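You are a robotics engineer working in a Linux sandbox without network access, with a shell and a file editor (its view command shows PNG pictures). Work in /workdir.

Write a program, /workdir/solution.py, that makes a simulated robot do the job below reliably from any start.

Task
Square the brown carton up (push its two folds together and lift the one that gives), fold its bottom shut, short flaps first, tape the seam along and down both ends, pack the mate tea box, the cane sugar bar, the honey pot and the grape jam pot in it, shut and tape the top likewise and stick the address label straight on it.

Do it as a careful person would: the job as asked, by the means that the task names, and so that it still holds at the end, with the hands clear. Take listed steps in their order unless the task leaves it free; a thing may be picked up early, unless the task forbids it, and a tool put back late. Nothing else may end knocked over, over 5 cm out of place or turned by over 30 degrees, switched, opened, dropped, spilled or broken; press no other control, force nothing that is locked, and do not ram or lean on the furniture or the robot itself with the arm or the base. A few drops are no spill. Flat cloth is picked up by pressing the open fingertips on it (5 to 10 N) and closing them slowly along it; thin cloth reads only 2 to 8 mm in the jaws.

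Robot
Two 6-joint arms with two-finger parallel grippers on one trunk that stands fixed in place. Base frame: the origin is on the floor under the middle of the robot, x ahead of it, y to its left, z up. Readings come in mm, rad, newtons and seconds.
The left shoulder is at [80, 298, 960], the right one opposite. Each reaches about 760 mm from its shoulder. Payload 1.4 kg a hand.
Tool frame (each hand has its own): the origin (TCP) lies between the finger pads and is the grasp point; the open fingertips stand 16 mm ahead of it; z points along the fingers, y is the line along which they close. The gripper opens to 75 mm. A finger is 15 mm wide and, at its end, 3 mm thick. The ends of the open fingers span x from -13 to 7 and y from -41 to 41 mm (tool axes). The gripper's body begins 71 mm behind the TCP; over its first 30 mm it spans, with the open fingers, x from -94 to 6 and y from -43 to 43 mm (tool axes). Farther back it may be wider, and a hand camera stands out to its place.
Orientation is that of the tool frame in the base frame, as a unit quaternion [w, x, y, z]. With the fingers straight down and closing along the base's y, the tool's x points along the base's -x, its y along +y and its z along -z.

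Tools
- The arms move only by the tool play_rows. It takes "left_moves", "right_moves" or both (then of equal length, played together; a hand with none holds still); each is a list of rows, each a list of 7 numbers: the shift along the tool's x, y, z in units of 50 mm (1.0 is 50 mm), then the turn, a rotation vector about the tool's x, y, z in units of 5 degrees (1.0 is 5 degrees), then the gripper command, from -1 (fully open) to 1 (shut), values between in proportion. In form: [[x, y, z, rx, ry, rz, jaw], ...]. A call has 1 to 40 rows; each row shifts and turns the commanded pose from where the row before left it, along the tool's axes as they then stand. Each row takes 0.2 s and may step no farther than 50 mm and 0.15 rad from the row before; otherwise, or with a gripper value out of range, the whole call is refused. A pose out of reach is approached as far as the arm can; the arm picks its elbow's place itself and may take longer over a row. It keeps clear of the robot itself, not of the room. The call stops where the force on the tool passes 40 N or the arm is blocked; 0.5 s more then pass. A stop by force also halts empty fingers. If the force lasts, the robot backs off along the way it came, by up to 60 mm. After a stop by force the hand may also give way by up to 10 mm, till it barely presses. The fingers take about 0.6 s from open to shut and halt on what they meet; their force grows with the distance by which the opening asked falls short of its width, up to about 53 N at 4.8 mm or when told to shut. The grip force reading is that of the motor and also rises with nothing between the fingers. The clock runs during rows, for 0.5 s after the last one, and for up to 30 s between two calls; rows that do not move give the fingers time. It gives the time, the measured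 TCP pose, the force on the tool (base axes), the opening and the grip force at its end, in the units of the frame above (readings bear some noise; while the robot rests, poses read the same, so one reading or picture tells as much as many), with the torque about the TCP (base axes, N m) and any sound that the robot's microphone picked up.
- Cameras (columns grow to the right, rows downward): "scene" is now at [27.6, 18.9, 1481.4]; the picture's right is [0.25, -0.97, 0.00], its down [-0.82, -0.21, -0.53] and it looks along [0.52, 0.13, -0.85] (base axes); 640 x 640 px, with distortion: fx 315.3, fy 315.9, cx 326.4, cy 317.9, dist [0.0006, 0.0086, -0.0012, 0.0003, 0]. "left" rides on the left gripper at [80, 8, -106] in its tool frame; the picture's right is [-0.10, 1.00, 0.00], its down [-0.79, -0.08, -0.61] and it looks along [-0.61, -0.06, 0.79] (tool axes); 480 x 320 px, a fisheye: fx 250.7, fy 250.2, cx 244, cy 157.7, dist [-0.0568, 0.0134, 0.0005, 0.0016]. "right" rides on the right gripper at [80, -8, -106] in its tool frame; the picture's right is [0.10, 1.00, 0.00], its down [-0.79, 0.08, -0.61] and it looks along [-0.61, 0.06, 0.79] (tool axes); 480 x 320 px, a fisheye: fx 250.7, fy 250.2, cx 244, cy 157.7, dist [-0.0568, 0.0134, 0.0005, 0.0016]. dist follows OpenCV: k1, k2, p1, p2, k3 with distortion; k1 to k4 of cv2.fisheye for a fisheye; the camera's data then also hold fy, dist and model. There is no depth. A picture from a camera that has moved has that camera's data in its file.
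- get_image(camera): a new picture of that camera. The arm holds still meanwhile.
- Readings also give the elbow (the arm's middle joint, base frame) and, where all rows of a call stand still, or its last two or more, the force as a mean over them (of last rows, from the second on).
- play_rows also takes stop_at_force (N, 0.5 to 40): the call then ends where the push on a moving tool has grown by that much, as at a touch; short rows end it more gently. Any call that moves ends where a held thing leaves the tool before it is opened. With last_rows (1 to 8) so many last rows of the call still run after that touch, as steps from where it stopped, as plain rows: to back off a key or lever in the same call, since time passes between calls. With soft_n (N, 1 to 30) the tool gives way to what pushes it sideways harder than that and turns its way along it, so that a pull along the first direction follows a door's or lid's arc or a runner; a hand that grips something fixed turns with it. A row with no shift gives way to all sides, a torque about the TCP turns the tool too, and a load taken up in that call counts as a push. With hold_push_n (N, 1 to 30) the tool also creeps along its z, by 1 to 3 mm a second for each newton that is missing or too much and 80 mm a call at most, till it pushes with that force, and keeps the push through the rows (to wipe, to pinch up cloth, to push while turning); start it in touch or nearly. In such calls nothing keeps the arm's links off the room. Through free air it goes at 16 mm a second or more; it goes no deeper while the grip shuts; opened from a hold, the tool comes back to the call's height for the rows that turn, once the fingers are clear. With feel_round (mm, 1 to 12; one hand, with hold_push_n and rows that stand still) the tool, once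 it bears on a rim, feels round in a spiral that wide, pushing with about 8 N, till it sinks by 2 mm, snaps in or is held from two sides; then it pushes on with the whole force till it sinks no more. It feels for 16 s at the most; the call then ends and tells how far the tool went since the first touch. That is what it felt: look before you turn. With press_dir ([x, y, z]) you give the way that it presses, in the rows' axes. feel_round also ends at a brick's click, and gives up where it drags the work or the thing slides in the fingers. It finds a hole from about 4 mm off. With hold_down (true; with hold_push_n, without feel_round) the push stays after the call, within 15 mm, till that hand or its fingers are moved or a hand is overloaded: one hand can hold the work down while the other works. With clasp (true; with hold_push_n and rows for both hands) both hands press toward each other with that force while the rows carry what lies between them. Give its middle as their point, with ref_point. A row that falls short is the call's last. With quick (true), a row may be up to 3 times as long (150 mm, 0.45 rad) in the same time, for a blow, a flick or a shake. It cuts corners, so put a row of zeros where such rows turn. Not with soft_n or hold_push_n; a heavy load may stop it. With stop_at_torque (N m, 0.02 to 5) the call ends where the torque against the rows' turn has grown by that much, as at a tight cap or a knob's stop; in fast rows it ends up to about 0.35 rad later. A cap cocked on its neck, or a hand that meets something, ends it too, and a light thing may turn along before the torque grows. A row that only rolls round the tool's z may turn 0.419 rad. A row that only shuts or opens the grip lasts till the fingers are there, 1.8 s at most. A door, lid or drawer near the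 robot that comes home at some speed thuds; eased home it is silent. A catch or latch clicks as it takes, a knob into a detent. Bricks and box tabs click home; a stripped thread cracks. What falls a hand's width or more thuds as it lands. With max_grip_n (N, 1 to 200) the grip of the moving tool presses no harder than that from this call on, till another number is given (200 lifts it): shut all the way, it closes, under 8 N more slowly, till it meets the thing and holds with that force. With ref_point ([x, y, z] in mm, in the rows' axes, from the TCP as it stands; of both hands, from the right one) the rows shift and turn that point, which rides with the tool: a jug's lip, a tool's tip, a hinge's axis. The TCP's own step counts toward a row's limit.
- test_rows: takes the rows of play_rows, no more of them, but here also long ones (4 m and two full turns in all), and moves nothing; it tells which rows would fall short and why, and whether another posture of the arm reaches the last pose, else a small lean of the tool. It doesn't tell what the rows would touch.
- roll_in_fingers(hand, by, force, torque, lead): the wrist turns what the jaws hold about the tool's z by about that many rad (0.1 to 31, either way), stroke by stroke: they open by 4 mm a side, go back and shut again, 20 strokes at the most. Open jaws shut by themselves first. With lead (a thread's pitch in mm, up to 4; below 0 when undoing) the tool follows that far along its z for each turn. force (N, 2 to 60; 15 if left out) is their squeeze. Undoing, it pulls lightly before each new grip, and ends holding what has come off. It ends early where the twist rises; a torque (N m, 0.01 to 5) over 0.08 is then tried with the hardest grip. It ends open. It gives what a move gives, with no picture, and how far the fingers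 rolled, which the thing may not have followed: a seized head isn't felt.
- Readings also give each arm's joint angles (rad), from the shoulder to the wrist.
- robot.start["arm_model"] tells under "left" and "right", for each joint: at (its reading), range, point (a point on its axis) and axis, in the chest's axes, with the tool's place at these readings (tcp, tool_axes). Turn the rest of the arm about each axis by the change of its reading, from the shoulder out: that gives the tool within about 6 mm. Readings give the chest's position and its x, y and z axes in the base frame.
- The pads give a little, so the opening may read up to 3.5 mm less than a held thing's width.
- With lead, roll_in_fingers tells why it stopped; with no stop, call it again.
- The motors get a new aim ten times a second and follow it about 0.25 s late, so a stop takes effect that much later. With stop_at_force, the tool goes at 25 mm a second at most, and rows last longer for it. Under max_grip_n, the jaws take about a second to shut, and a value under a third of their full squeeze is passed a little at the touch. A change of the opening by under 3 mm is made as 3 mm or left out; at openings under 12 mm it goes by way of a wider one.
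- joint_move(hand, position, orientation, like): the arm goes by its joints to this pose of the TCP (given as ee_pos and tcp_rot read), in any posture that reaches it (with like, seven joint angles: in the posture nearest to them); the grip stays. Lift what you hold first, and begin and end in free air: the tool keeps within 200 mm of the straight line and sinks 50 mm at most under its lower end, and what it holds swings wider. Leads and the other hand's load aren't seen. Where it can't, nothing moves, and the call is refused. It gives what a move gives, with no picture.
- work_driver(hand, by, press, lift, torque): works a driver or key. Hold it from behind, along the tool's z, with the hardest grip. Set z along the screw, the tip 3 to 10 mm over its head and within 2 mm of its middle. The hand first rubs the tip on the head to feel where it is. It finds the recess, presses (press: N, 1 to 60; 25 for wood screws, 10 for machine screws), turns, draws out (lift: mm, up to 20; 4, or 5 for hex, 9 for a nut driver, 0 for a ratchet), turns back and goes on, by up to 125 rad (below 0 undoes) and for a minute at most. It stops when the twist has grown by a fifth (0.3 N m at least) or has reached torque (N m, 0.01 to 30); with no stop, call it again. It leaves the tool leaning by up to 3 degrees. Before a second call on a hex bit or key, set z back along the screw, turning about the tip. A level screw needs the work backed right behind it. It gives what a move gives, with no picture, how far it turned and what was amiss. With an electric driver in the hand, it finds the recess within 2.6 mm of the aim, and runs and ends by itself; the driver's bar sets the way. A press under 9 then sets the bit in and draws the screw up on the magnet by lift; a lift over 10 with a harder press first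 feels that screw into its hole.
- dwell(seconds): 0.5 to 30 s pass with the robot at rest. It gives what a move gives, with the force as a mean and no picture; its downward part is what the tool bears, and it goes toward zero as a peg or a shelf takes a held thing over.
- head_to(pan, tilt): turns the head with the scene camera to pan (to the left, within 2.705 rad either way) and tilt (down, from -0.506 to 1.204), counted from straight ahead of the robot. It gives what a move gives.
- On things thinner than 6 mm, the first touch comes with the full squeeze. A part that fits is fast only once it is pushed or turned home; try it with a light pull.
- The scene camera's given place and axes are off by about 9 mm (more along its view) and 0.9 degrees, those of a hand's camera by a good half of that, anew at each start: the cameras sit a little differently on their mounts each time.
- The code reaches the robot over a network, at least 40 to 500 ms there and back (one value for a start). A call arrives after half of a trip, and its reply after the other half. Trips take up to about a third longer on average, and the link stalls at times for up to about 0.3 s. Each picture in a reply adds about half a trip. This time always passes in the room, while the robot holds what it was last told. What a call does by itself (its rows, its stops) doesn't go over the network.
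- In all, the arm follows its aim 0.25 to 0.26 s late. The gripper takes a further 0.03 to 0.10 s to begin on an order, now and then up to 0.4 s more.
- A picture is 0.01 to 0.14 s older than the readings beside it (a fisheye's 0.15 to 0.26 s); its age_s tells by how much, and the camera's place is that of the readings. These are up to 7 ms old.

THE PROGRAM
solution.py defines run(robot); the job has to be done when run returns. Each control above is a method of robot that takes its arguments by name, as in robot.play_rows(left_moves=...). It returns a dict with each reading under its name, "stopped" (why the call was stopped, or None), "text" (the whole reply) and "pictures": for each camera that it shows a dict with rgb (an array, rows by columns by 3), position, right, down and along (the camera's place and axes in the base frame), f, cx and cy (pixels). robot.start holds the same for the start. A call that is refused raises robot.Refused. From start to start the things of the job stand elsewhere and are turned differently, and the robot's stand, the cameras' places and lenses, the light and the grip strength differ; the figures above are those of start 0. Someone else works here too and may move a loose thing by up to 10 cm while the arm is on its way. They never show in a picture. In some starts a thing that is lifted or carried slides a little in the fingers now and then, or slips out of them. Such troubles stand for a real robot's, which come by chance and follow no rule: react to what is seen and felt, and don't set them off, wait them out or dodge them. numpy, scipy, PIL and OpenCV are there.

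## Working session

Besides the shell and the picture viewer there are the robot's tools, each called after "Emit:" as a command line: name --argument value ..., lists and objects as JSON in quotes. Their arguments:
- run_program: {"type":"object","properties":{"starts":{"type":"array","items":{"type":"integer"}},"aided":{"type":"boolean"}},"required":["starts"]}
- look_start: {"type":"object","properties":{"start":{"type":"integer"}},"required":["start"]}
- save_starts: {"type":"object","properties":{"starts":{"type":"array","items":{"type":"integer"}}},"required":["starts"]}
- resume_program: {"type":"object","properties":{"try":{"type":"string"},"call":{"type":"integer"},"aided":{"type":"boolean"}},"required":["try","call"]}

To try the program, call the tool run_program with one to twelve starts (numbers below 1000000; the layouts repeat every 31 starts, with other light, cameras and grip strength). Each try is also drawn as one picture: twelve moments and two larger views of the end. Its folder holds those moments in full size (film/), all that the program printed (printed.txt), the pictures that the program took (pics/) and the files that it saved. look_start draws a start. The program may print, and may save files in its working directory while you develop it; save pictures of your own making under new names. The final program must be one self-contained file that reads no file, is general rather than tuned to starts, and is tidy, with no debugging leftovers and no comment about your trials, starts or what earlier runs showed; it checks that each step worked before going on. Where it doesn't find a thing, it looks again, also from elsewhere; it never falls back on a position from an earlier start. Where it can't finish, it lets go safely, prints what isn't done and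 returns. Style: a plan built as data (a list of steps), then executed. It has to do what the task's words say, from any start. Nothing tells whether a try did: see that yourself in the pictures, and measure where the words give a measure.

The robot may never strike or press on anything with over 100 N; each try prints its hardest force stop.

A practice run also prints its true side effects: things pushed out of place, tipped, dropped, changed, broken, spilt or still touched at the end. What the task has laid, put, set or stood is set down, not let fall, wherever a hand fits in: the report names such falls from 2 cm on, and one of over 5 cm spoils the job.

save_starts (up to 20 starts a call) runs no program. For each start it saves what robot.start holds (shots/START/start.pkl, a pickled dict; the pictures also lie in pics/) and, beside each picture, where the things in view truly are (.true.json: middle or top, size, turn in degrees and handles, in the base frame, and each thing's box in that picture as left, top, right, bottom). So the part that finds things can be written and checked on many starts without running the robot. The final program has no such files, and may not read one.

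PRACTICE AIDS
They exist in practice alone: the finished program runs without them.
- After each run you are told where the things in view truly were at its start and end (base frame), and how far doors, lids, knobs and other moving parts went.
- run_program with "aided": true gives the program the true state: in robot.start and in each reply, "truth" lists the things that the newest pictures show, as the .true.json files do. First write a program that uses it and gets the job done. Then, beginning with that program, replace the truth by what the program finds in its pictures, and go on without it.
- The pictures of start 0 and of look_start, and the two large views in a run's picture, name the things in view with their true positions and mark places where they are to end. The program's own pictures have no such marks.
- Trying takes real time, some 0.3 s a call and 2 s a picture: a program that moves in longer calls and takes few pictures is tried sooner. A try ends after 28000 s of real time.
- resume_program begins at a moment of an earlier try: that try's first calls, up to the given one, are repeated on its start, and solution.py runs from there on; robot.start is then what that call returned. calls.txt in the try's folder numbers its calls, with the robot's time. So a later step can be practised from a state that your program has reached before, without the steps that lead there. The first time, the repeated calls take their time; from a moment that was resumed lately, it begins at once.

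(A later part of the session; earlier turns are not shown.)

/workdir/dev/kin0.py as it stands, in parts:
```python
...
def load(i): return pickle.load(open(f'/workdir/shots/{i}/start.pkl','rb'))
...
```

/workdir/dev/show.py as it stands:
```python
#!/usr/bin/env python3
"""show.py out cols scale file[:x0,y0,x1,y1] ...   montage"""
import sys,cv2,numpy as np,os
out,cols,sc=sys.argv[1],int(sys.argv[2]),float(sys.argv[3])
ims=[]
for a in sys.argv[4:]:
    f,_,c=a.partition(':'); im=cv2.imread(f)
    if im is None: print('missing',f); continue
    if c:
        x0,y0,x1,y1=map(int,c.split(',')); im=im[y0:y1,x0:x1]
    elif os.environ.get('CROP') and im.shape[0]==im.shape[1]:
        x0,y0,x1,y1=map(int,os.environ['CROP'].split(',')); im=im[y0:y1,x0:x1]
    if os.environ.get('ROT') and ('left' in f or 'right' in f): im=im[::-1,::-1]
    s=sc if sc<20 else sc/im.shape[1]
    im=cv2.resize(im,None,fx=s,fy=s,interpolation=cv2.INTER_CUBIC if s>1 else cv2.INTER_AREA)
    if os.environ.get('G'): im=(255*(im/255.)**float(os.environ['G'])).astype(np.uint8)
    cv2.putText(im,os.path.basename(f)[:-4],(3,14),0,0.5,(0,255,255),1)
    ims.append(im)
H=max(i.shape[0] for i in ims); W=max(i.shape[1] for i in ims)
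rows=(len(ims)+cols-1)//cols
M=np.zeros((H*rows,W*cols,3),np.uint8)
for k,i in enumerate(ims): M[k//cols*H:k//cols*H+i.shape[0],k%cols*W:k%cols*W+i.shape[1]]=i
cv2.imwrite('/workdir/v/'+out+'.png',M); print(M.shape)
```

View /workdir/v/a.png

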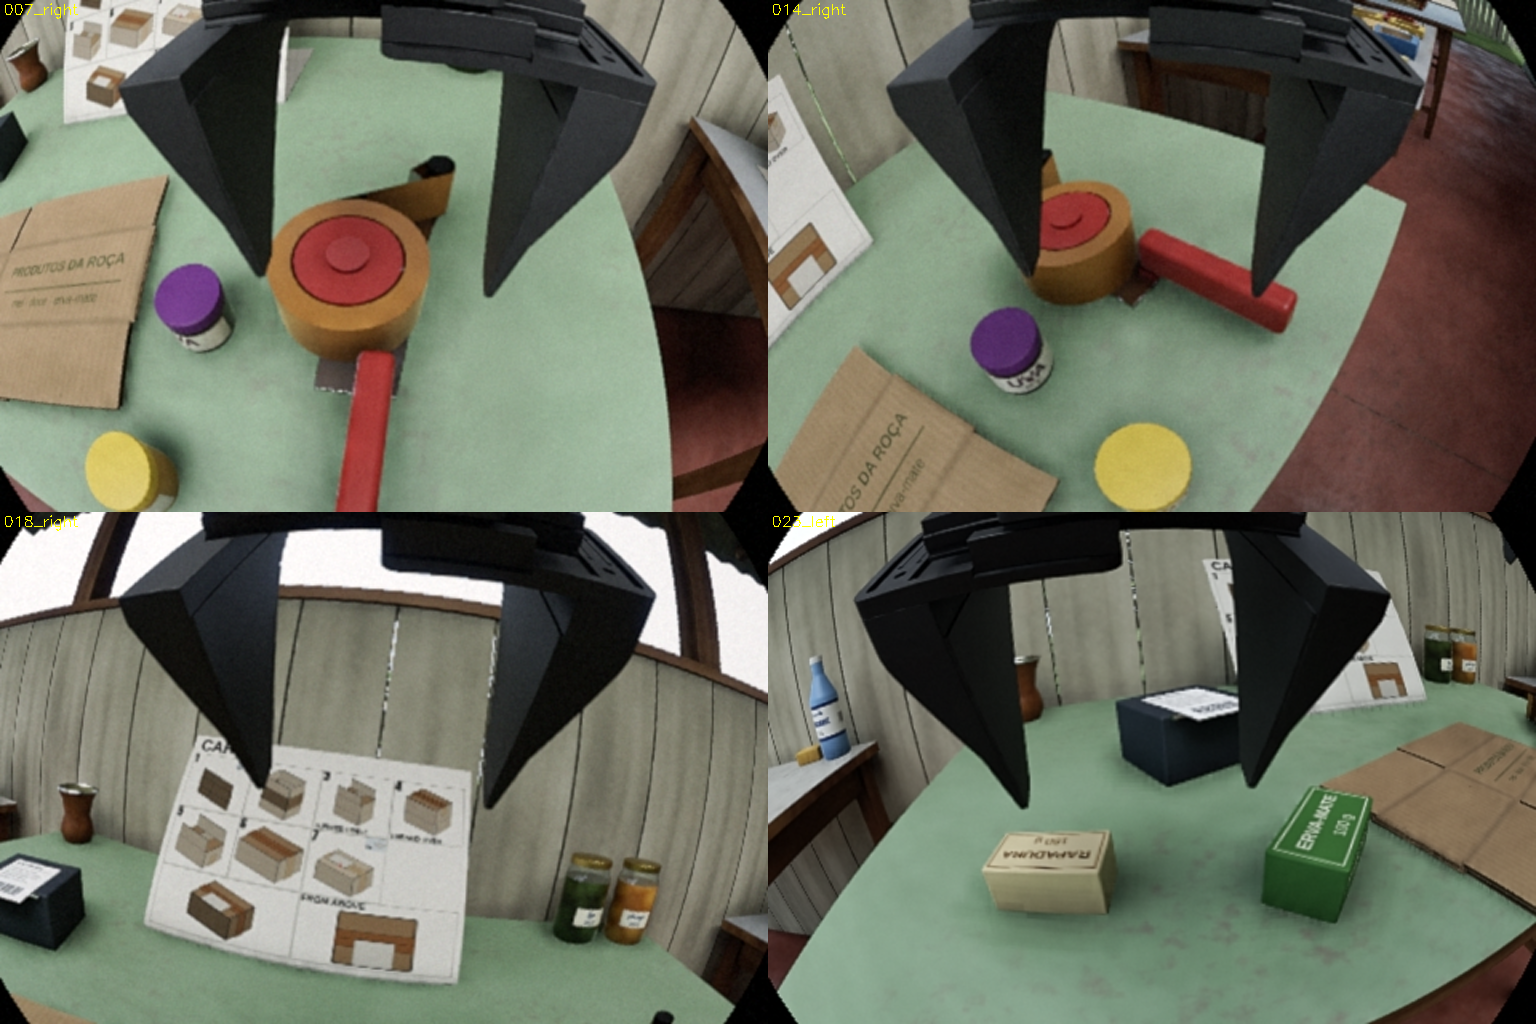

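```bash
cd /workdir; cat > dev/kin.py <<'EOF'
import numpy as np, cv2, pickle, time
from scipy.spatial.transform import Rotation as Ro
np.set_printoptions(precision=1,suppress=True,linewidth=170)
D=np.pi/180
A=lambda *v: np.array(v,float)
def q2R(q): return Ro.from_quat([q[1],q[2],q[3],q[0]]).as_matrix()
def R2q(R):
    q=Ro.from_matrix(R).as_quat(); return [float(q[i]) for i in (3,0,1,2)]
def rv(v): return cv2.Rodrigues(np.asarray(v,float))[0]
def logR(R): return Ro.from_matrix(R).as_rotvec()
def Rx(a): c,s=np.cos(a),np.sin(a); return np.array([[1,0,0],[0,c,-s],[0,s,c]])
def Ry(a): c,s=np.cos(a),np.sin(a); return np.array([[c,0,s],[0,1,0],[-s,0,c]])
def Rz(a): c,s=np.cos(a),np.sin(a); return np.array([[c,-s,0],[s,c,0],[0,0,1]])
def unit(v): v=np.asarray(v,float); return v/np.linalg.norm(v)
def frame(z,y=None,x=None):
    z=unit(z)
    if y is None: y=np.cross(z,x)
    y=np.asarray(y,float); y=unit(y-z*(y@z)); return np.column_stack([np.cross(y,z),y,z])
DOWN=np.diag([-1.,1,-1])
SIDE={'left':1,'right':-1}
L1,L2,A2=264.,np.hypot(245,60),np.arctan2(60,245)
TOOL0=np.array([[0,0,1.],[0,1,0],[-1,0,0]])
LO=A(-2.58,-1.535,0.035,-1.535,-1.535,-2.059); HI=A(2.58,2.059,3.054,1.535,1.535,2.059)
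def joints(h,r):
    s=-SIDE[h]; a=r[h+'_joint angles']
    return A(s*a[0],a[1],a[3],a[4],-s*(a[5]-np.pi/2),s*a[6])
def readings(h,q):
    s=-SIDE[h]; return [float(v) for v in (s*q[0],q[1],0,q[2],q[3],np.pi/2-s*q[4],s*q[5])]
def chain(h,q):
    R=Rz(q[0]); b=A(60,300*SIDE[h],960); sh=b+R@A(20,0,0)
    el=sh+R@Ry(q[1])@A(0,0,264); R2=R@Ry(q[1]+q[2]-np.pi/2)
    w=el+R2@A(245,0,60); R3=R2@Ry(q[3]); c=w+R3@A(74,0,0)
    R4=R3@Rz(q[4]); R5=R4@Rx(q[5]); p=c+R5@A(166.3,0,-44)
    return [b,sh,el,w,c,c],[A(0,0,1),R[:,1],R[:,1],R[:,1],R3[:,2],R4[:,0]],p,R5@TOOL0
def fk(h,q): return chain(h,q)[2:]
def jac(h,q):
    P,X,p,R=chain(h,q)
    return np.array([[*np.cross(x,p-o),*x] for o,x in zip(P,X)]).T
def ik(h,p,R):
    """joint angles and margin (rad; <0: out of reach)"""
    R5=R@TOOL0.T; c=np.asarray(p,float)-R5@A(166.3,0,-44)-A(60,300*SIDE[h],960)
    q0=np.arctan2(c[1],c[0]); M=Rz(-q0)@R5
    q4=np.arcsin(np.clip(M[1,0],-1,1)); pit=np.arctan2(-M[2,0],M[0,0])
    if pit<-2: pit+=2*np.pi
    N=Rz(-q4)@Ry(-pit)@M; q5=np.arctan2(N[2,1],N[1,1])
    u=np.hypot(c[0],c[1])-20-74*np.cos(pit); v=c[2]+74*np.sin(pit); d=np.hypot(u,v)
    ce=(d*d-L1*L1-L2*L2)/(2*L1*L2); e=np.arccos(np.clip(ce,-1,1))
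    q1=np.arctan2(u,v)-np.arctan2(L2*np.sin(e),L1+L2*np.cos(e)); q2=e+A2
    q=A(q0,q1,q2,pit-(q1+q2-np.pi/2),q4,q5)
    m=min((q-LO).min(),(HI-q).min(),(L1+L2-6-d)/100)
    return q,m
def project(pic,P):
    P=np.atleast_2d(np.asarray(P,float))-pic['position']
    x,y,z=P@pic['right'],P@pic['down'],P@pic['along']; k=pic['dist']
    if pic['model']=='fisheye':
        r=np.hypot(x,y)+1e-9; t=np.arctan2(r,z); t2=t*t
        s=t*(1+t2*(k[0]+t2*(k[1]+t2*(k[2]+t2*k[3]))))/r; a,b=x*s,y*s
    else:
        x,y=x/z,y/z; r2=x*x+y*y; s=1+r2*(k[0]+r2*(k[1]+r2*k[4]))
        a=x*s+2*k[2]*x*y+k[3]*(r2+2*x*x); b=y*s+k[2]*(r2+2*y*y)+2*k[3]*x*y
    return np.column_stack([pic['f']*a+pic['cx'],pic['fy']*b+pic['cy']])
def rays(pic,uv):
    uv=np.atleast_2d(np.asarray(uv,float)); k=pic['dist']
    a,b=(uv[:,0]-pic['cx'])/pic['f'],(uv[:,1]-pic['cy'])/pic['fy']
    if pic['model']=='fisheye':
        r=np.hypot(a,b)+1e-9; t=r.copy()
        for _ in range(12): t2=t*t; t=r/(1+t2*(k[0]+t2*(k[1]+t2*(k[2]+t2*k[3]))))
        d=np.column_stack([a/r*np.sin(t),b/r*np.sin(t),np.cos(t)])
    else:
        x,y=a.copy(),b.copy()
        for _ in range(10):
            r2=x*x+y*y; s=1+r2*(k[0]+r2*(k[1]+r2*k[4]))
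            x,y=(a-2*k[2]*x*y-k[3]*(r2+2*x*x))/s,(b-k[2]*(r2+2*y*y)-2*k[3]*x*y)/s
        d=np.column_stack([x,y,np.ones_like(x)]); d/=np.linalg.norm(d,axis=1)[:,None]
    return d@np.array([pic['right'],pic['down'],pic['along']])
def on_plane(pic,uv,z):
    d=rays(pic,uv); return pic['position']+d*((z-pic['position'][2])/d[:,2])[:,None]
EOF
cat > dev/bot.py <<'EOF'
HANDS=('left','right')
class Bot:
    def __init__(s,robot):
        s.r=robot; s.last=robot.start; s.cmd={}; s.jaw={}; s.log=[]; s.T={}; s.n=0
        s.note(robot.start)
        for h in HANDS:
            s.cmd[h]=s.pose(h); s.jaw[h]=-1 if s.last[h+'_gripper_width']>70 else 1
    def note(s,r):
        for t in r.get('truth',[]): s.T[t['name'].replace('brown carton ','')]=t
    def call(s,name,**kw):
        r=getattr(s.r,name)(**kw); s.note(r); s.n+=1
        if 'left_ee_pos' in r: s.last=r
        s.log.append(dict(name=name,kw=kw,cmd=dict(s.cmd),r={k:v for k,v in r.items() if k!='text'},last={k:v for k,v in s.last.items() if k not in('text','pictures','truth')}))
        return r
    def save(s): pickle.dump(dict(start=s.r.start,log=s.log),open('log.pkl','wb'))
    def pic(s,c): return s.call('get_image',camera=c)['pictures'][c]
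    def pose(s,h): return np.array(s.last[h+'_ee_pos'],float),q2R(s.last[h+'_tcp_rot'])
    def force(s,h): return np.array(s.last[h+'_ft_force'])
    def dense(s,h,way,step):
        p0,R0=s.cmd[h]; out=[]
        for p,R in way:
            p=np.array(p,float); w=logR(R0.T@R)
            n=int(max(1,np.ceil(np.linalg.norm(p-p0)/step),np.ceil(np.linalg.norm(w)/min(0.14,step*0.005))))
            out+=[(p0+(p-p0)*k/n,R0@rv(w*k/n)) for k in range(1,n+1)]; p0,R0=p,R
        return out
    def play(s,ways,jaws={},say='',**kw):
        """ways: hand -> dense list of poses"""
        n=max(len(w) for w in ways.values()); s.jaw.update(jaws)
        for h,w in ways.items():
            ms=[ik(h,*x)[1] for x in w]
            if min(ms)<0:
                k=int(np.argmin(ms)); print('!!! unreachable',h,k,len(w),w[k][0],ik(h,*w[k])[0]/D,ms[k])
        for a in range(0,n,40):
            mv={}
            for h,w in ways.items():
                rows=[]
                for k in range(a,min(n,a+40)):
                    p,R=w[min(k,len(w)-1)]; p0,R0=s.cmd[h]
                    rows.append([float(x) for x in (*(R0.T@(p-p0)/50),*(logR(R0.T@R)/(5*D)),s.jaw[h])]); s.cmd[h]=(p,R)
                mv[h+'_moves']=rows
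            r=s.call('play_rows',**mv,**kw)
            if r['stopped']: break
        for h in ways: s.report(h,say)
        if r['stopped']:
            print('   STOP',r['stopped'])
            for h in ways: s.cmd[h]=s.pose(h)
        return r
    def report(s,h,say=''):
        p,R=s.cmd[h]; pm,Rm=s.pose(h)
        print(f"#{s.n} {say} {h[0]} at",pm,'err',pm-p,'rot',logR(Rm@R.T)/D,'F',s.force(h),'w',s.last[h+'_gripper_width'])
    def go(s,h,p,R=None,step=35,jaw=None,say='',**kw):
        R=s.cmd[h][1] if R is None else R
        return s.play({h:s.dense(h,[(p,R)],step)},{} if jaw is None else {h:jaw},say,**kw)
    def by(s,h,d,**kw): return s.go(h,s.cmd[h][0]+np.array(d),**kw)
    def grip(s,h,jaw,n=3,**kw): return s.play({h:[s.cmd[h]]*n},{h:jaw},'grip',**kw)
    def jgo(s,h,p,R,jaw=None):
        """straight line in joint space"""
        q0=ik(h,*s.cmd[h])[0]; q1,m=ik(h,p,R)
        if m<0: print('!!! unreachable',h,p,q1/D,m); return
        way=[fk(h,q0+(q1-q0)*t) for t in np.linspace(0,1,int(np.abs(q1-q0).max()/0.08)+2)[1:]]
        return s.play({h:s.dense(h,way,48)},{} if jaw is None else {h:jaw})
    def look(s,h,target,dist,az,el,roll=0):
        """hand camera looks at target from dist, heading az, el degrees down"""
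        v=Rz(az*D)@Ry(el*D)@A(1,0,0); pos=np.array(target)-v*dist
        R=Rz(az*D)@Ry((el-52.2)*D)@DOWN; R=rv(v*roll*D)@R; R=rv(Rz(az*D)@A(0,1,0)*-10*D)@R
        if s.jgo(h,pos-R@A(80,8*SIDE[h],-106),R): return s.pic(h)
    def angles(s):
        return {k:v['now'] for k,v in s.T.items() if 'now' in v}
def run(robot):
    b=Bot(robot)
    try: main(b)
    finally: b.save()
EOF
cat > dev/mk.sh <<'EOF'
#!/bin/bash
# mk.sh files... : concatenates dev files and stdin into solution.py
cd /workdir; (cat dev/kin.py dev/bot.py "$@"; cat) > solution.py; python3 -m py_compile solution.py; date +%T
EOF
chmod +x dev/mk.sh
python3 - <<'EOF'
import sys; sys.path.insert(0,'dev')
from kin import *
for i in (0,5):
  s=pickle.load(open(f'shots/{i}/start.pkl','rb'))
  for h in SIDE:
    q=joints(h,s); p,R=fk(h,q); print(p-s[h+'_ee_pos'],logR(R.T@q2R(s[h+'_tcp_rot']))/D,(ik(h,p,R)[0]-q)/D)
EOF
dev/mk.sh <<'EOF'
def main(b):
    g=A(553,-316,769)
    h='right'
    for tg,dist,az,el in [((600,-300,769),300,0,75),((520,-316,769),280,0,85),((680,-340,769),210,0,50),((680,-340,769),210,-35,55),((680,-340,769),210,30,55),((680,-340,769),220,55,45),((680,-340,769),200,-55,50),((560,-316,769),260,60,45),((560,-316,769),260,-60,45)]:
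        b.look(h,tg,dist,az,el)
    b.look(h,(830,0,850),330,20,20)
    b.look(h,(830,0,800),250,25,25)
    b.jgo(h,(330,-450,960),DOWN)
    h='left'
    for tg,dist,az,el in [((670,355,815),200,10,55),((670,355,815),190,15,30),((670,355,815),200,-40,35),((670,355,815),200,60,35)]:
        b.look(h,tg,dist,az,el)
    b.look(h,(460,220,750),200,-30,40)
    b.look(h,(430,120,750),200,-30,45)
EOF
```

```text
[-0.5  0.  -0.1] [-0.  -0.1  0. ] [ 0. -0.  0.  0.  0.  0.]
[0.1 0.5 0.1] [0.  0.1 0. ] [ 0.  0. -0. -0. -0.  0.]
[-0.3 -0.4  0.3] [-0.  -0.2 -0.1] [-0. -0.  0. -0.  0. -0.]
[-0.1 -0.1 -0.2] [-0.  0. -0.] [ 0.  0. -0.  0. -0.  0.]
04:21:11
```

Emit:
run_program --starts '[17]' --aided true

```text
start 17: the program ran to its end; ended at 23 s after 11 calls; force stops 0; side effects: none; picture: runs/005_start17/film.png
truly, at the start (base frame, mm): brown carton middle [502.0, 126.0, 742.0], turned -73.0 degrees; mate tea box middle [474.0, 324.0, 761.0], turned -43.0 degrees; brown carton inside top [460.0, 113.0, 818.0], turned -73.0 degrees; cane sugar bar middle [500.0, 505.0, 758.0], turned 80.0 degrees; honey pot middle [414.0, -195.0, 763.0], turned -102.0 degrees; grape jam pot middle [546.0, -199.0, 763.0], turned -103.0 degrees; address label middle [688.0, 361.0, 815.0], turned -68.0 degrees; red tape gun middle [553.0, -316.0, 769.0], turned 2.0 degrees; brown carton right bottom flap middle [475.0, -75.0, 744.0], turned to -0.0 degrees (shut 90.0, open 0.0); brown carton back bottom flap middle [461.0, -43.0, 751.0], turned to 0.0 degrees (shut 90.0, open 0.0)
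truly, at the end (base frame, mm): brown carton middle [502.0, 126.0, 742.0], turned -73.0 degrees; mate tea box middle [474.0, 324.0, 761.0], turned -43.0 degrees; brown carton inside top [460.0, 113.0, 818.0], turned -73.0 degrees; honey pot middle [414.0, -195.0, 763.0], turned -102.0 degrees; grape jam pot middle [546.0, -199.0, 763.0], turned -103.0 degrees; address label middle [688.0, 361.0, 815.0], turned -68.0 degrees; brown carton left bottom flap middle [411.0, 135.0, 748.0], turned to 0.0 degrees (shut 90.0, open 0.0); brown carton front bottom flap middle [417.0, 101.0, 742.0], turned to 0.0 degrees (shut 90.0, open 0.0); brown carton left wall middle [492.0, 160.0, 748.0], turned to 2.0 degrees (shut 90.0, open 0.0); brown carton back bottom flap middle [461.0, -43.0, 751.0], turned to 0.0 degrees (shut 90.0, open 0.0); brown carton left top flap middle [573.0, 185.0, 748.0], turned to 0.0 degrees (shut 90.0, open 0.0); brown carton back wall middle [546.0, -17.0, 751.0], turned to 178.0 degrees (shut 90.0, open 0.0); brown carton right bottom flap middle [475.0, -75.0, 744.0], turned to -0.0 degrees (shut 90.0, open 0.0); brown carton back top flap middle [631.0, 9.0, 751.0], turned to 0.0 degrees (shut 90.0, open 0.0); red tape gun middle [553.0, -316.0, 769.0], turned 2.0 degrees; label feeder middle [712.0, 371.0, 777.0], turned -68.0 degrees
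truly, parts that move: brown carton right bottom flap turns from 90 (shut) to 0 (open) degrees: -0 at the start, -0 to -0 on the way, -0 at the end; brown carton back bottom flap turns from 90 (shut) to 0 (open) degrees: 0 at the start, 0 to 0 on the way, 0 at the end; brown carton back wall turns from 90 (shut) to 0 (open) degrees: 178 at the start, 178 to 178 on the way, 178 at the end; brown carton back top flap turns from 90 (shut) to 0 (open) degrees: 0 at the start, 0 to 0 on the way, 0 at the end; brown carton front bottom flap turns from 90 (shut) to 0 (open) degrees: 0 at the start, 0 to 0 on the way, 0 at the end; brown carton left bottom flap turns from 90 (shut) to 0 (open) degrees: 0 at the start, 0 to 0 on the way, 0 at the end; brown carton front top flap turns from 90 (shut) to 0 (open) degrees: 0 at the start, 0 to 0 on the way, 0 at the end; brown carton left wall turns from 90 (shut) to 0 (open) degrees: 2 at the start, 2 to 2 on the way, 2 at the end
!!! unreachable right [ 576.9 -292.   937.7] [  0.8  71.2  13.8 107.9   0.2   0.7] -1.1638216309106315
!!! unreachable right [ 528.3 -308.   919.2] [ -0.8  74.3  13.8 114.7  -0.3  -0.7] -0.9434522493341353
!!! unreachable right [ 645.6 -332.   843.2] [-3.1 77.2 13.8 76.9  0.7 -3. ] -0.628058616071811
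!!! unreachable right [ 661.8 -317.5  845.9] [-2.8 77.6 13.8 82.5 -3.8 32. ] -0.9721637006609444
!!! unreachable right [ 651.9 -347.   845.9] [ -3.3  77.5  13.8  82.7   3.9 -33.1] -0.889739954258556
!!! unreachable right [ 646.  -374.6  847. ] [ -7.9  76.7  13.8  81.5  15.3 -61.8] -0.6232930842182464
!!! unreachable right [ 670.5 -312.5  835.5] [-1.8 78.4 13.8 80.5 -9.7 52.6] -0.8789179097021644
#1  r at [ 513.  -378.2  876.4] err [-2.  -0.3  1.2] rot [-0.   0.2 -0.3] F [-4.4  1.2 -1.4] w 75.0
#3  r at [ 527.5 -246.2  876.1] err [-1.4 -0.1  0.9] rot [0.5 0.  0. ] F [-3.2 -0.8 -0.8] w 75.0
!!! unreachable right [658.5 -53.9 938.1] [22.7 69.6 13.8 54.5 -1.8  2. ] -0.21594485293784146
!!! unreachable right [737.1 -34.5 869.6] [21.1 77.9 13.8 51.2  2.4 -3.1] -1.005206004509713
#5  r at [ 331.7 -450.3  958.1] err [ 1.7 -0.3 -1.9] rot [-0.5  0.3 -0.3] F [ 1.8 -0.8  0.5] w 75.0
!!! unreachable left [649.7 343.3 883.7] [ 4.4 74.  13.8 85.1  0.7 -5.5] -0.980278023609385
#6  l at [629.9 335.1 864.2] err [-3.2 -1.7  1.3] rot [-0.1  0.1 -0.3] F [-7.1  0.1 -0.3] w 75.0
!!! unreachable left [631.  377.3 872. ] [ 10.5  73.5  13.8  74.6 -20.7  47.2] -0.2057552328994393
!!! unreachable left [654.8 312.7 872. ] [ -1.9  74.3  13.8  78.4  23.8 -59. ] -0.5005079944930253
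#8  l at [422.  234.4 809.4] err [-0.1  1.8 -1.2] rot [-0.   0.4  0.6] F [ 3.1 -0.1 -0.5] w 75.0
#10  l at [397.1 129.8 814.9] err [ 0.2 -0.1  1.1] rot [-0.3 -0.2 -0.4] F [-3.7  2.   0.2] w 75.0
```

```bash
cd /workdir; P=runs/005_start17/pics; ls $P | grep png; ROT=1 G=0.75 dev/show.py a 2 1.6 $P/00[1-9]*.png $P/01*.png
```

```text
000_left.png
000_right.png
000_scene.png
002_right.png
005_right.png
009_left.png
011_left.png
013_left.png
(1536, 1536, 3)
```

View /workdir/v/a.png

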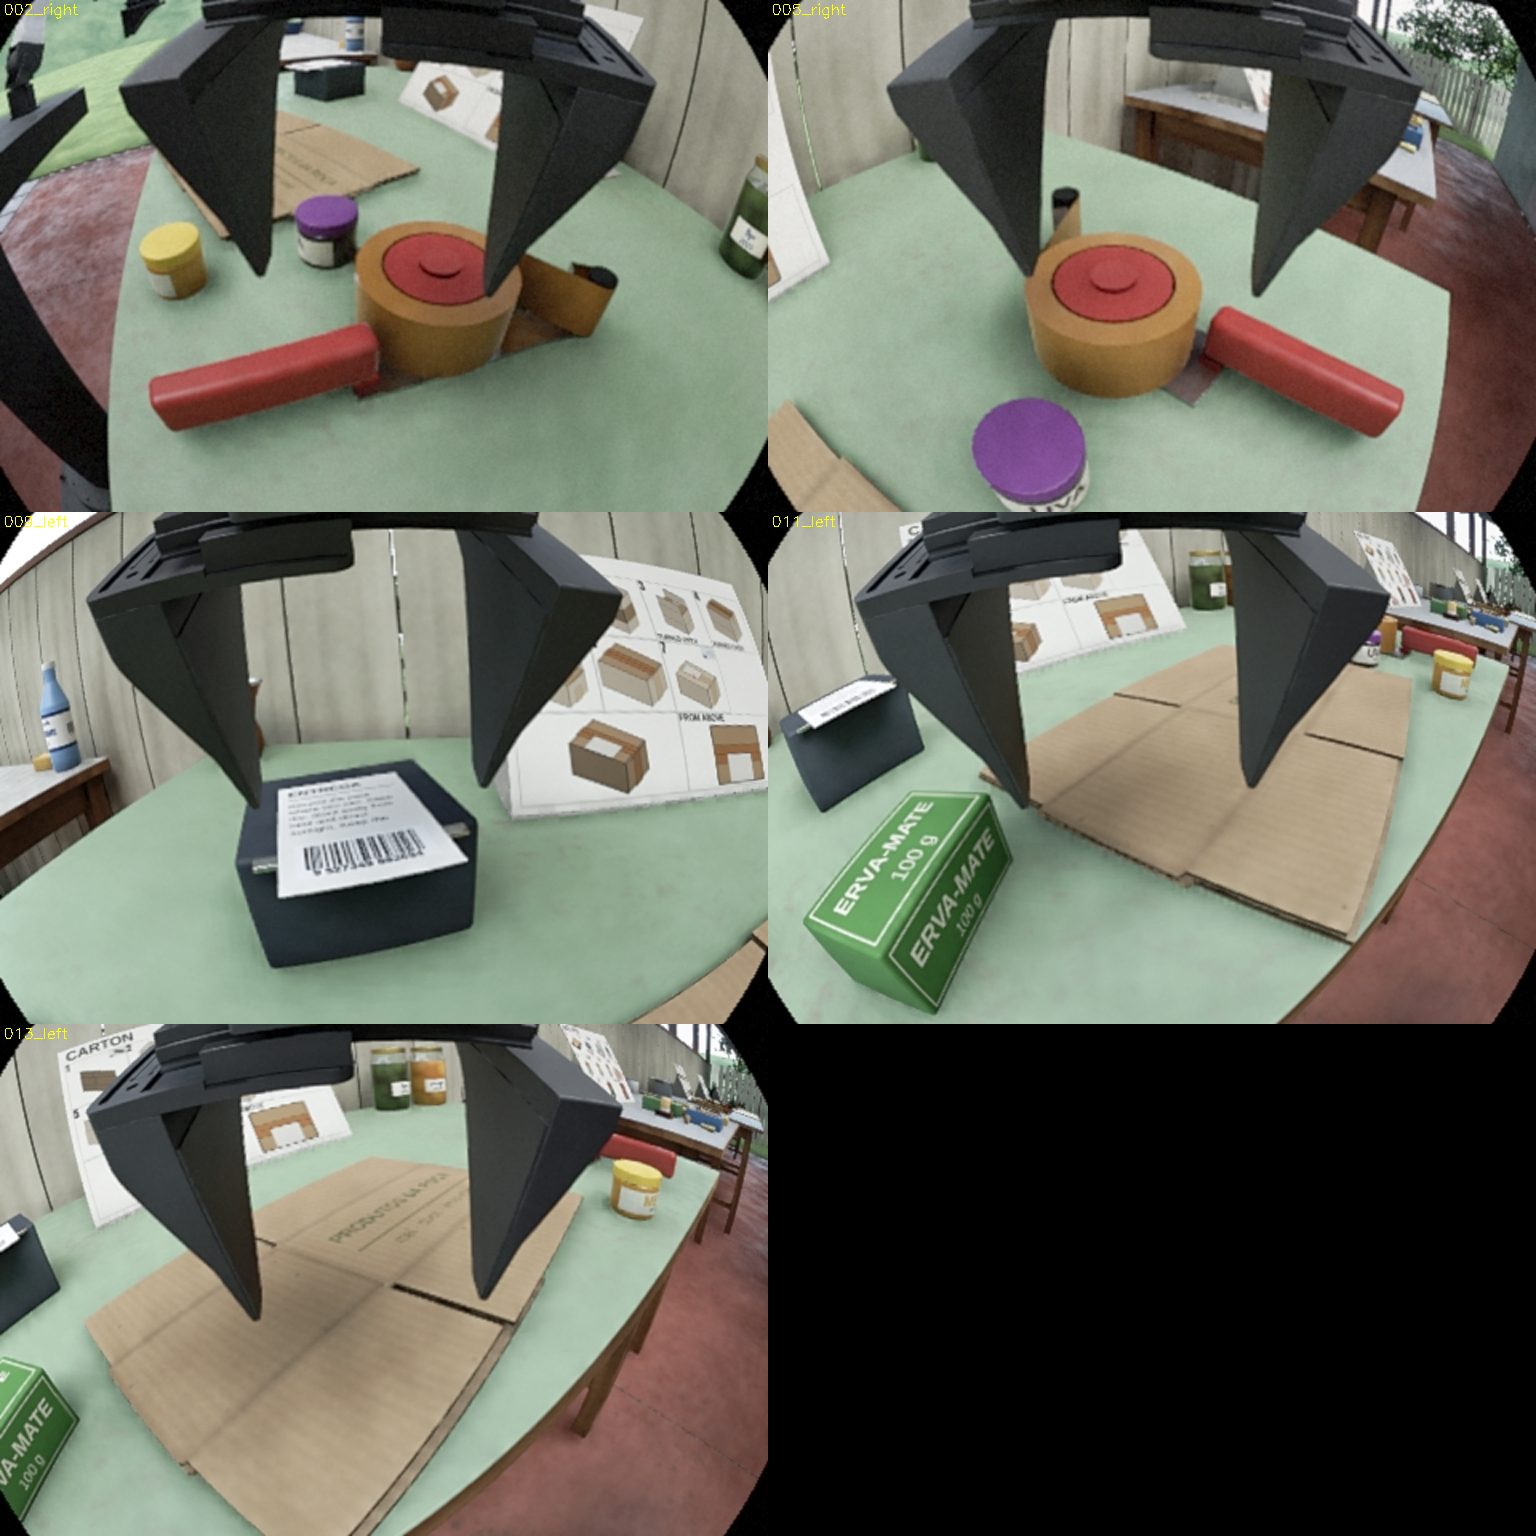

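```bash
cd /workdir; cat >> dev/bot.py <<'EOF'
Z=A(0,0,1)
def hd(a): return A(np.cos(a*D),np.sin(a*D),0)
def tool(head,tilt=0,side=0):
    """fingers down, tilted toward heading by tilt; then tips swung to the left of the heading by side"""
    return Rz(head*D)@Rx(side*D)@Ry(-tilt*D)@DOWN
def tcp(tip,R): return np.array(tip)-R@A(-3,0,16)
def state(b,say=''):
    c=b.T.get('brown carton')
    print('  ',say,{k.replace('bottom','b').replace(' flap','').replace('top','t'):round(v) for k,v in b.angles().items()},c and (c['centre'],c['yaw'],c['tilt']))
EOF
dev/mk.sh <<'EOF'
def main(b):
    yaw=-76; u=hd(yaw); c=A(423,-1,740); Ap=c-110*u; B=c+110*u; C=B+150*u
    RL=tool(yaw+90); RR=tool(yaw+90)
    b.pic('scene')
    b.jgo('left',tcp(Ap-22*u+Z*100,RL),RL,jaw=1)
    b.jgo('right',tcp(C+22*u+Z*100,RR),RR,jaw=1)
    for h in HANDS:
        b.by(h,-Z*70); b.pic(h)
        b.by(h,-Z*50,step=5,stop_at_force=6)
        print(b.last['text'] if h=='left' else '')
        b.call('dwell',seconds=0.5); b.report(h)
        b.pic(h)
    b.pic('scene'); state(b)
    b.by('left',u*18,step=5); state(b)
    for k in range(8):
        b.by('right',u*-5,step=5); state(b)
    b.pic('scene');b.pic('left');b.pic('right');state(b)
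EOF
```

```text
04:24:20
```

Emit:
run_program --starts '[5]' --aided true

```text
start 5: the program ran to its end; ended at 33 s after 26 calls; force stops 0; side effects: farm carton back is still touched; farm carton left is still touched; picture: runs/006_start5/film.png
truly, at the start (base frame, mm): brown carton middle [423.0, -1.0, 742.0], turned -76.0 degrees; mate tea box middle [645.0, 262.0, 761.0], turned -159.0 degrees; brown carton inside top [380.0, -11.0, 818.0], turned -76.0 degrees; cane sugar bar middle [397.0, 318.0, 758.0], turned 39.0 degrees; honey pot middle [362.0, -393.0, 763.0], turned 47.0 degrees; grape jam pot middle [581.0, -316.0, 763.0], turned 133.0 degrees; address label middle [689.0, 104.0, 815.0], turned -81.0 degrees; red tape gun middle [504.0, -516.0, 769.0], turned 2.0 degrees; brown carton right bottom flap middle [385.0, -201.0, 744.0], turned to -0.0 degrees (shut 90.0, open 0.0); brown carton back bottom flap middle [373.0, -167.0, 751.0], turned to 0.0 degrees (shut 90.0, open 0.0); brown carton right wall middle [468.0, -180.0, 744.0], turned to 2.0 degrees (shut 90.0, open 0.0)
truly, at the end (base frame, mm): brown carton middle [420.0, 6.0, 742.0], turned -76.0 degrees; mate tea box middle [645.0, 262.0, 761.0], turned -159.0 degrees; brown carton inside top [377.0, -5.0, 819.0], turned -76.0 degrees; cane sugar bar middle [397.0, 318.0, 758.0], turned 39.0 degrees; honey pot middle [362.0, -393.0, 763.0], turned 47.0 degrees; grape jam pot middle [581.0, -316.0, 763.0], turned 133.0 degrees; address label middle [689.0, 104.0, 815.0], turned -81.0 degrees; brown carton left wall middle [412.0, 40.0, 748.0], turned to 2.0 degrees (shut 90.0, open 0.0); brown carton right wall middle [466.0, -173.0, 744.0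], turned to 2.0 degrees (shut 90.0, open 0.0); brown carton back wall middle [457.0, -139.0, 751.0], turned to 178.0 degrees (shut 90.0, open 0.0); brown carton left top flap middle [494.0, 61.0, 748.0], turned to 0.0 degrees (shut 90.0, open 0.0); brown carton left bottom flap middle [329.0, 19.0, 748.0], turned to 0.0 degrees (shut 90.0, open 0.0); brown carton right bottom flap middle [384.0, -194.0, 744.0], turned to -0.0 degrees (shut 90.0, open 0.0); brown carton front top flap middle [506.0, 28.0, 742.0], turned to 0.0 degrees (shut 90.0, open 0.0); brown carton front bottom flap middle [334.0, -16.0, 742.0], turned to 0.0 degrees (shut 90.0, open 0.0); brown carton back bottom flap middle [371.0, -161.0, 751.0], turned to 0.0 degrees (shut 90.0, open 0.0)
truly, parts that move: brown carton right bottom flap turns from 90 (shut) to 0 (open) degrees: -0 at the start, -0 to -0 on the way, -0 at the end; brown carton back bottom flap turns from 90 (shut) to 0 (open) degrees: 0 at the start, 0 to 0 on the way, 0 at the end; brown carton right wall turns from 90 (shut) to 0 (open) degrees: 2 at the start, 2 to 2 on the way, 2 at the end; brown carton left wall turns from 90 (shut) to 0 (open) degrees: 2 at the start, 2 to 2 on the way, 2 at the end; brown carton left bottom flap turns from 90 (shut) to 0 (open) degrees: 0 at the start, 0 to 0 on the way, 0 at the end; brown carton left top flap turns from 90 (shut) to 0 (open) degrees: 0 at the start, 0 to 0 on the way, 0 at the end; brown carton front bottom flap turns from 90 (shut) to 0 (open) degrees: 0 at the start, 0 to 0 on the way, 0 at the end; brown carton front top flap turns from 90 (shut) to 0 (open) degrees: 0 at the start, 0 to 0 on the way, 0 at the end
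': 178, 'back t': 0} ([423.0, -1.0, 742.0], -76.0, 0)
#16  r at [ 488.3 -274.4  756.1] err [ 0.9 -2.9  0.2] rot [ 0.  -0.1  0. ] F [ 2.4 -0.7  1.1] w 0.0
    {'right b': 0, 'back b': 0, 'right wall': 2, 'left wall': 2, 'left b': 0, 'left t': 0, 'front b': 0, 'front t': 0, 'back wall': 178, 'back t': 0} ([423.0, -1.0, 742.0], -76.0, 0)
#17  r at [ 487.7 -271.4  755.8] err [ 1.5 -4.7 -0.1] rot [-0.5 -0.1  0.1] F [ 1.6 -0.8  1.8] w 0.0
    {'right b': 0, 'back b': 0, 'right wall': 2, 'left wall': 2, 'left b': 0, 'left t': 0, 'front b': 0, 'front t': 0, 'back wall': 178, 'back t': 0} ([423.0, -1.0, 742.0], -76.0, 0)
#18  r at [ 486.6 -268.1  755.2] err [ 1.6 -6.3 -0.7] rot [-0.9 -0.3  0.1] F [-2.5 -0.3  1.2] w 0.0
    {'right b': 0, 'back b': 0, 'right wall': 2, 'left wall': 2, 'left b': 0, 'left t': 0, 'front b': 0, 'front t': 0, 'back wall': 178, 'back t': 0} ([423.0, -1.0, 742.0], -76.0, 0)
#19  r at [ 486.7 -265.3  755.8] err [ 2.9 -8.3 -0.1] rot [-1.2 -0.5 -0. ] F [ 2.  -0.9  0.9] w 0.0
    {'right b': 0, 'back b': 0, 'right wall': 2, 'left wall': 2, 'left b': 0, 'left t': 0, 'front b': 0, 'front t': 0, 'back wall': 178, 'back t': 0} ([423.0, -1.0, 742.0], -76.0, 0)
#20  r at [ 485.3 -259.5  755.7] err [ 2.7 -7.4 -0.2] rot [-1.3 -0.4 -0. ] F [ 2.8 -0.9  0.8] w 0.0
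    {'right b': 0, 'back b': 0, 'right wall': 2, 'left wall': 2, 'left b': 0, 'left t': 0, 'front b': 0, 'front t': 0, 'back wall': 178, 'back t': 0} ([423.0, -1.0, 742.0], -76.0, 0)
#21  r at [ 483.5 -255.4  755.3] err [ 2.2 -8.1 -0.6] rot [-1.5 -0.3  0.1] F [-3.6 -1.6  0.8] w 0.0
    {'right b': 0, 'back b': 0, 'right wall': 2, 'left wall': 2, 'left b': 0, 'left t': 0, 'front b': 0, 'front t': 0, 'back wall': 178, 'back t': 0} ([423.0, 0.0, 742.0], -76.0, 0)
#22  r at [ 483.4 -251.7  755.8] err [ 3.3 -9.3 -0.1] rot [-1.6 -0.4 -0. ] F [ 1.1 -1.6 -0.9] w 0.0
    {'right b': 0, 'back b': 0, 'right wall': 2, 'left wall': 2, 'left b': 0, 'left t': 0, 'front b': 0, 'front t': 0, 'back wall': 178, 'back t': 0} ([422.0, 3.0, 742.0], -76.0, 0)
#23  r at [ 483.  -248.6  755.6] err [  4.1 -11.   -0.3] rot [-1.7 -0.6 -0.2] F [ 1.3 -1.3  0.1] w 0.0
    {'right b': 0, 'back b': 0, 'right wall': 2, 'left wall': 2, 'left b': 0, 'left t': 0, 'front b': 0, 'front t': 0, 'back wall': 178, 'back t': 0} ([420.0, 6.0, 742.0], -76.0, 0)
    {'right b': 0, 'back b': 0, 'right wall': 2, 'left wall': 2, 'left b': 0, 'left t': 0, 'front b': 0, 'front t': 0, 'back wall': 178, 'back t': 0} ([420.0, 6.0, 742.0], -76.0, 0)
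```

```bash
cd /workdir; P=runs/006_start5; head -60 $P/printed.txt | grep -v "^left_\|^right_\|^chest\|^head" | cut -c1-250 | head -24; ls $P/pics | grep png | tr '\n' ' '; CROP=170,220,490,433 ROT=1 G=0.8 dev/show.py a 3 520 $(ls $P/pics/*.png | tail -n +5)
```

```text
#2  l at [387.6 126.2 859.1] err [-0.6 -0.2  3.1] rot [-0.2 -0.1 -0.4] F [-1.8  1.   0.1] w 0.0
#3  r at [ 485.9 -276.3  858.1] err [-2.4 -1.   2.1] rot [-0.   0.3  0.4] F [-3.8 -0.2  0.5] w 0.0
#4  l at [388.8 126.6 789.9] err [0.6 0.2 3.9] rot [-0.4 -0.4 -0.1] F [ 2.9 -1.8 -0.1] w 0.0
#6  l at [387.7 126.5 756.8] err [-0.5  0.1 20.8] rot [-0.2  0.1 -0.2] F [-0.4  0.2  0.2] w 0.0
   STOP stopped in row 9 (left hand): the force on the tool changed by as much as was asked; the commanded pose now lies on the row's line, as far along as the tool got
time_s: 11.4
left joints allow a turn about the tool's z of: [2.793, -1.396]
stopped in row 9 (left hand): the force on the tool changed by as much as was asked; the commanded pose now lies on the row's line, as far along as the tool got
#7  l at [387.5 126.3 756.7] err [-0.2 -0.2 -0.1] rot [0. 0. 0.] F [ 0.6  0.8 -0.5] w 0.0
#9  r at [ 489.1 -274.7  790.5] err [0.8 0.6 4.5] rot [ 0.1 -0.5  0.3] F [ 3.5  0.  -0.2] w 0.0
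#11  r at [ 488.6 -276.4  755.9] err [ 0.3 -1.1 19.9] rot [-0.1 -0.4  0.1] F [1.7 0.4 0. ] w 0.0
   STOP stopped in row 10 (right hand): the force on the tool changed by as much as was asked; the commanded pose now lies on the row's line, as far along as the tool got

#12  r at [ 488.4 -276.1  755.6] err [-0.2  0.3 -0.3] rot [0. 0. 0.] F [ 0.2 -0.1  0.8] w 0.0
    {'right b': 0, 'back b': 0, 'right wall': 2, 'left wall': 2, 'left b': 0, 'left t': 0, 'front b': 0, 'front t': 0, 'back wall': 178, 'back t': 0} ([423.0, -1.0, 742.0], -76.0, 0)
#15  l at [392.9 110.1 757.8] err [0.8 1.1 1. ] rot [-0.2 -0.5 -0.1] F [-1.3  0.  -0.8] w 0.0
    {'right b': 0, 'back b': 0, 'right wall': 2, 'left wall': 2, 'left b': 0, 'left t': 0, 'front b': 0, 'front t': 0, 'back wall': 178, 'back t': 0} ([423.0, -1.0, 742.0], -76.0, 0)
#16  r at [ 488.3 -274.4  756.1] err [ 0.9 -2.9  0.2] rot [ 0.  -0.1  0. ] F [ 2.4 -0.7  1.1] w 0.0
    {'right b': 0, 'back b': 0, 'right wall': 2, 'left wall': 2, 'left b': 0, 'left t': 0, 'front b': 0, 'front t': 0, 'back wall': 178, 'back t': 0} ([423.0, -1.0, 742.0], -76.0, 0)
#17  r at [ 487.7 -271.4  755.8] err [ 1.5 -4.7 -0.1] rot [-0.5 -0.1  0.1] F [ 1.6 -0.8  1.8] w 0.0
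    {'right b': 0, 'back b': 0, 'right wall': 2, 'left wall': 2, 'left b': 0, 'left t': 0, 'front b': 0, 'front t': 0, 'back wall': 178, 'back t': 0} ([423.0, -1.0, 742.0], -76.0, 0)
#18  r at [ 486.6 -268.1  755.2] err [ 1.6 -6.3 -0.7] rot [-0.9 -0.3  0.1] F [-2.5 -0.3  1.2] w 0.0
    {'right b': 0, 'back b': 0, 'right wall': 2, 'left wall': 2, 'left b': 0, 'left t': 0, 'front b': 0, 'front t': 0, 'back wall': 178, 'back t': 0} ([423.0, -1.0, 742.0], -76.0, 0)
#19  r at [ 486.7 -265.3  755.8] err [ 2.9 -8.3 -0.1] rot [-1.2 -0.5 -0. ] F [ 2.  -0.9  0.9] w 0.0
000_left.png 000_right.png 000_scene.png 001_scene.png 006_left.png 010_left.png 012_right.png 016_right.png 017_scene.png 028_scene.png 029_left.png 030_right.png (1041, 1560, 3)
```

View /workdir/v/a.png

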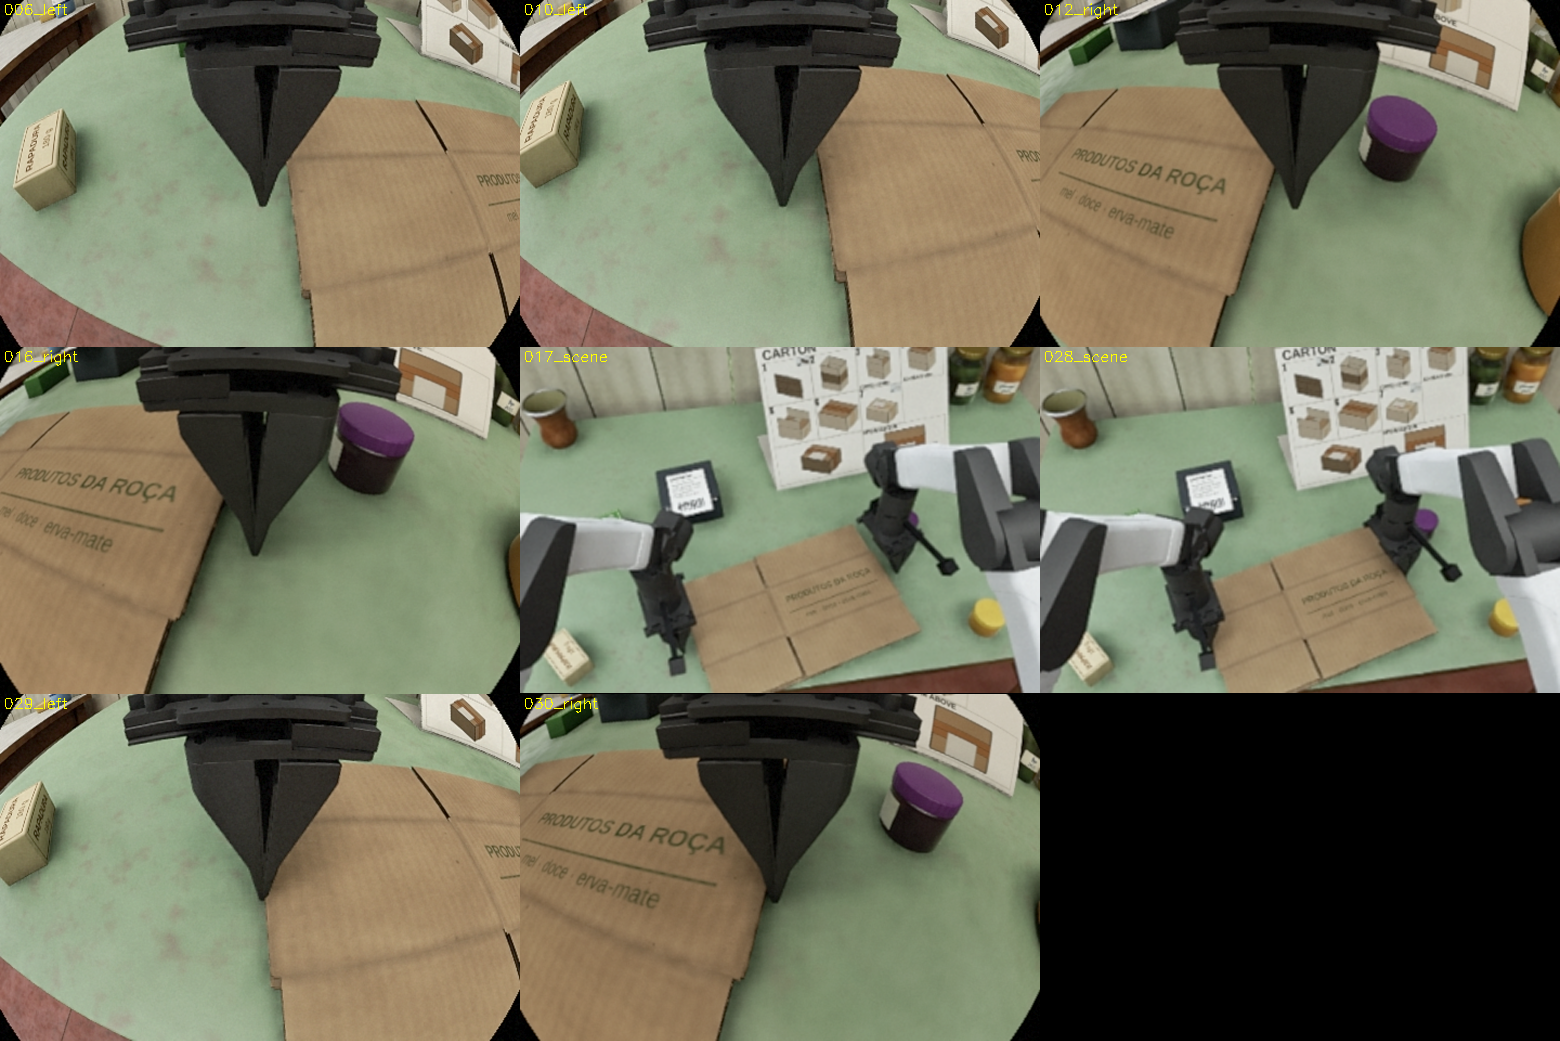

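```bash
cd /workdir; cat > dev/res.py <<'EOF'
#!/usr/bin/env python3
"""res.py try call -> python source restoring the commanded state"""
import sys,pickle,glob,numpy as np
t=glob.glob(f'/workdir/runs/{int(sys.argv[1]):03d}_*')[0]; L=pickle.load(open(t+'/log.pkl','rb'))
e=[x for x in L['log'] if x['n']==int(sys.argv[2])][0]
print('RESUME=',repr(dict(n=e['n'],cmd={h:(v[0].tolist(),v[1].tolist()) for h,v in e['cmd'].items()},jaw=e['jaw'],last=e['last'],T=e['T'])))
EOF
chmod +x dev/res.py
python3 - <<'EOF'
import re
s=open('/workdir/dev/bot.py').read()
s=s.replace("""        s.note(robot.start)
""","""        s.note(robot.start)
        if 'RESUME' in globals():
            s.n=RESUME['n']; s.last=RESUME['last']; s.jaw=RESUME['jaw']; s.T=RESUME['T']
            s.cmd={h:(np.array(v[0]),np.array(v[1])) for h,v in RESUME['cmd'].items()}; return
""")
s=s.replace("s.log.append(dict(name=name,","s.log.append(dict(n=s.n,jaw=dict(s.jaw),T=dict(s.T),name=name,")
s=s.replace("""            for h in ways: s.cmd[h]=s.pose(h)
""","""            for h,w in ways.items():
                pm=s.pose(h)[0]; best=None; pts=[before[h]]+w
                for (p0,R0),(p1,R1) in zip(pts,pts[1:]):
                    t=np.clip((pm-p0)@(p1-p0)/((p1-p0)@(p1-p0)+1e-9),0,1); p=p0+t*(p1-p0); d=np.linalg.norm(p-pm)
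                    if best is None or d<best[0]: best=d,p,R0@rv(logR(R0.T@R1)*t)
                s.cmd[h]=best[1:]
            s.log[-1]['cmd']=dict(s.cmd)
""")
s=s.replace("s.jaw.update(jaws)","s.jaw.update(jaws); before=dict(s.cmd)")
s=s.replace("""print(f"#{s.n} {say} {h[0]} at",pm,'err',pm-p,'rot',logR(Rm@R.T)/D,'F',s.force(h),'w',s.last[h+'_gripper_width'])""","""print(f"#{s.n} {say} {h[0]}",pm.round(),'e',(pm-p).round(),'r',(logR(Rm@R.T)/D).round(),'F',s.force(h),'w',s.last[h+'_gripper_width'])""")
s=s.replace("""    print('  ',say,{k.replace('bottom','b').replace(' flap','').replace('top','t'):round(v) for k,v in b.angles().items()},c and (c['centre'],c['yaw'],c['tilt']))""","""    print('     ',say,' '.join(''.join(w[0] for w in k.split()[:2])+':%d'%v for k,v in sorted(b.angles().items(),key=lambda kv:kv[0].split()[1]+kv[0])),c and (c['centre'],c['yaw'],c['tilt']))""")
s=s.replace("print('   STOP',r['stopped'])","print('   STOP',r['stopped'][:170])")
open('/workdir/dev/bot.py','w').write(s)
EOF
dev/mk.sh <<'EOF'
def main(b):
    import os; print(os.getcwd(),os.path.exists('/workdir/dev/kin.py'))
    yaw=-76; u=hd(yaw); c=A(423,-1,740); Ap=c-110*u; B=c+110*u; C=B+150*u
    RL=tool(yaw+90,0,-25); RR=tool(yaw+90,0,35)
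    b.pic('scene')
    b.jgo('left',tcp(Ap-12*u+Z*60,RL),RL,jaw=1)
    b.jgo('right',tcp(C+12*u+Z*60,RR),RR,jaw=1)
    for h in HANDS:
        b.by(h,-Z*40)
        b.by(h,-Z*40,step=5,stop_at_force=4)
    b.pic('scene'); state(b)
    b.by('left',u*12,step=5); state(b)
    for k in range(7):
        b.play({'right':b.dense('right',[(b.cmd['right'][0]-u*(10 if k else 15),RR)],5),'left':b.dense('left',[(b.cmd['left'][0]+u*(4 if k else 0),RL)],2)}); state(b)
        if k in (3,6): b.pic('scene');b.pic('right')
    b.pic('left')
EOF
```

```text
04:26:35
```

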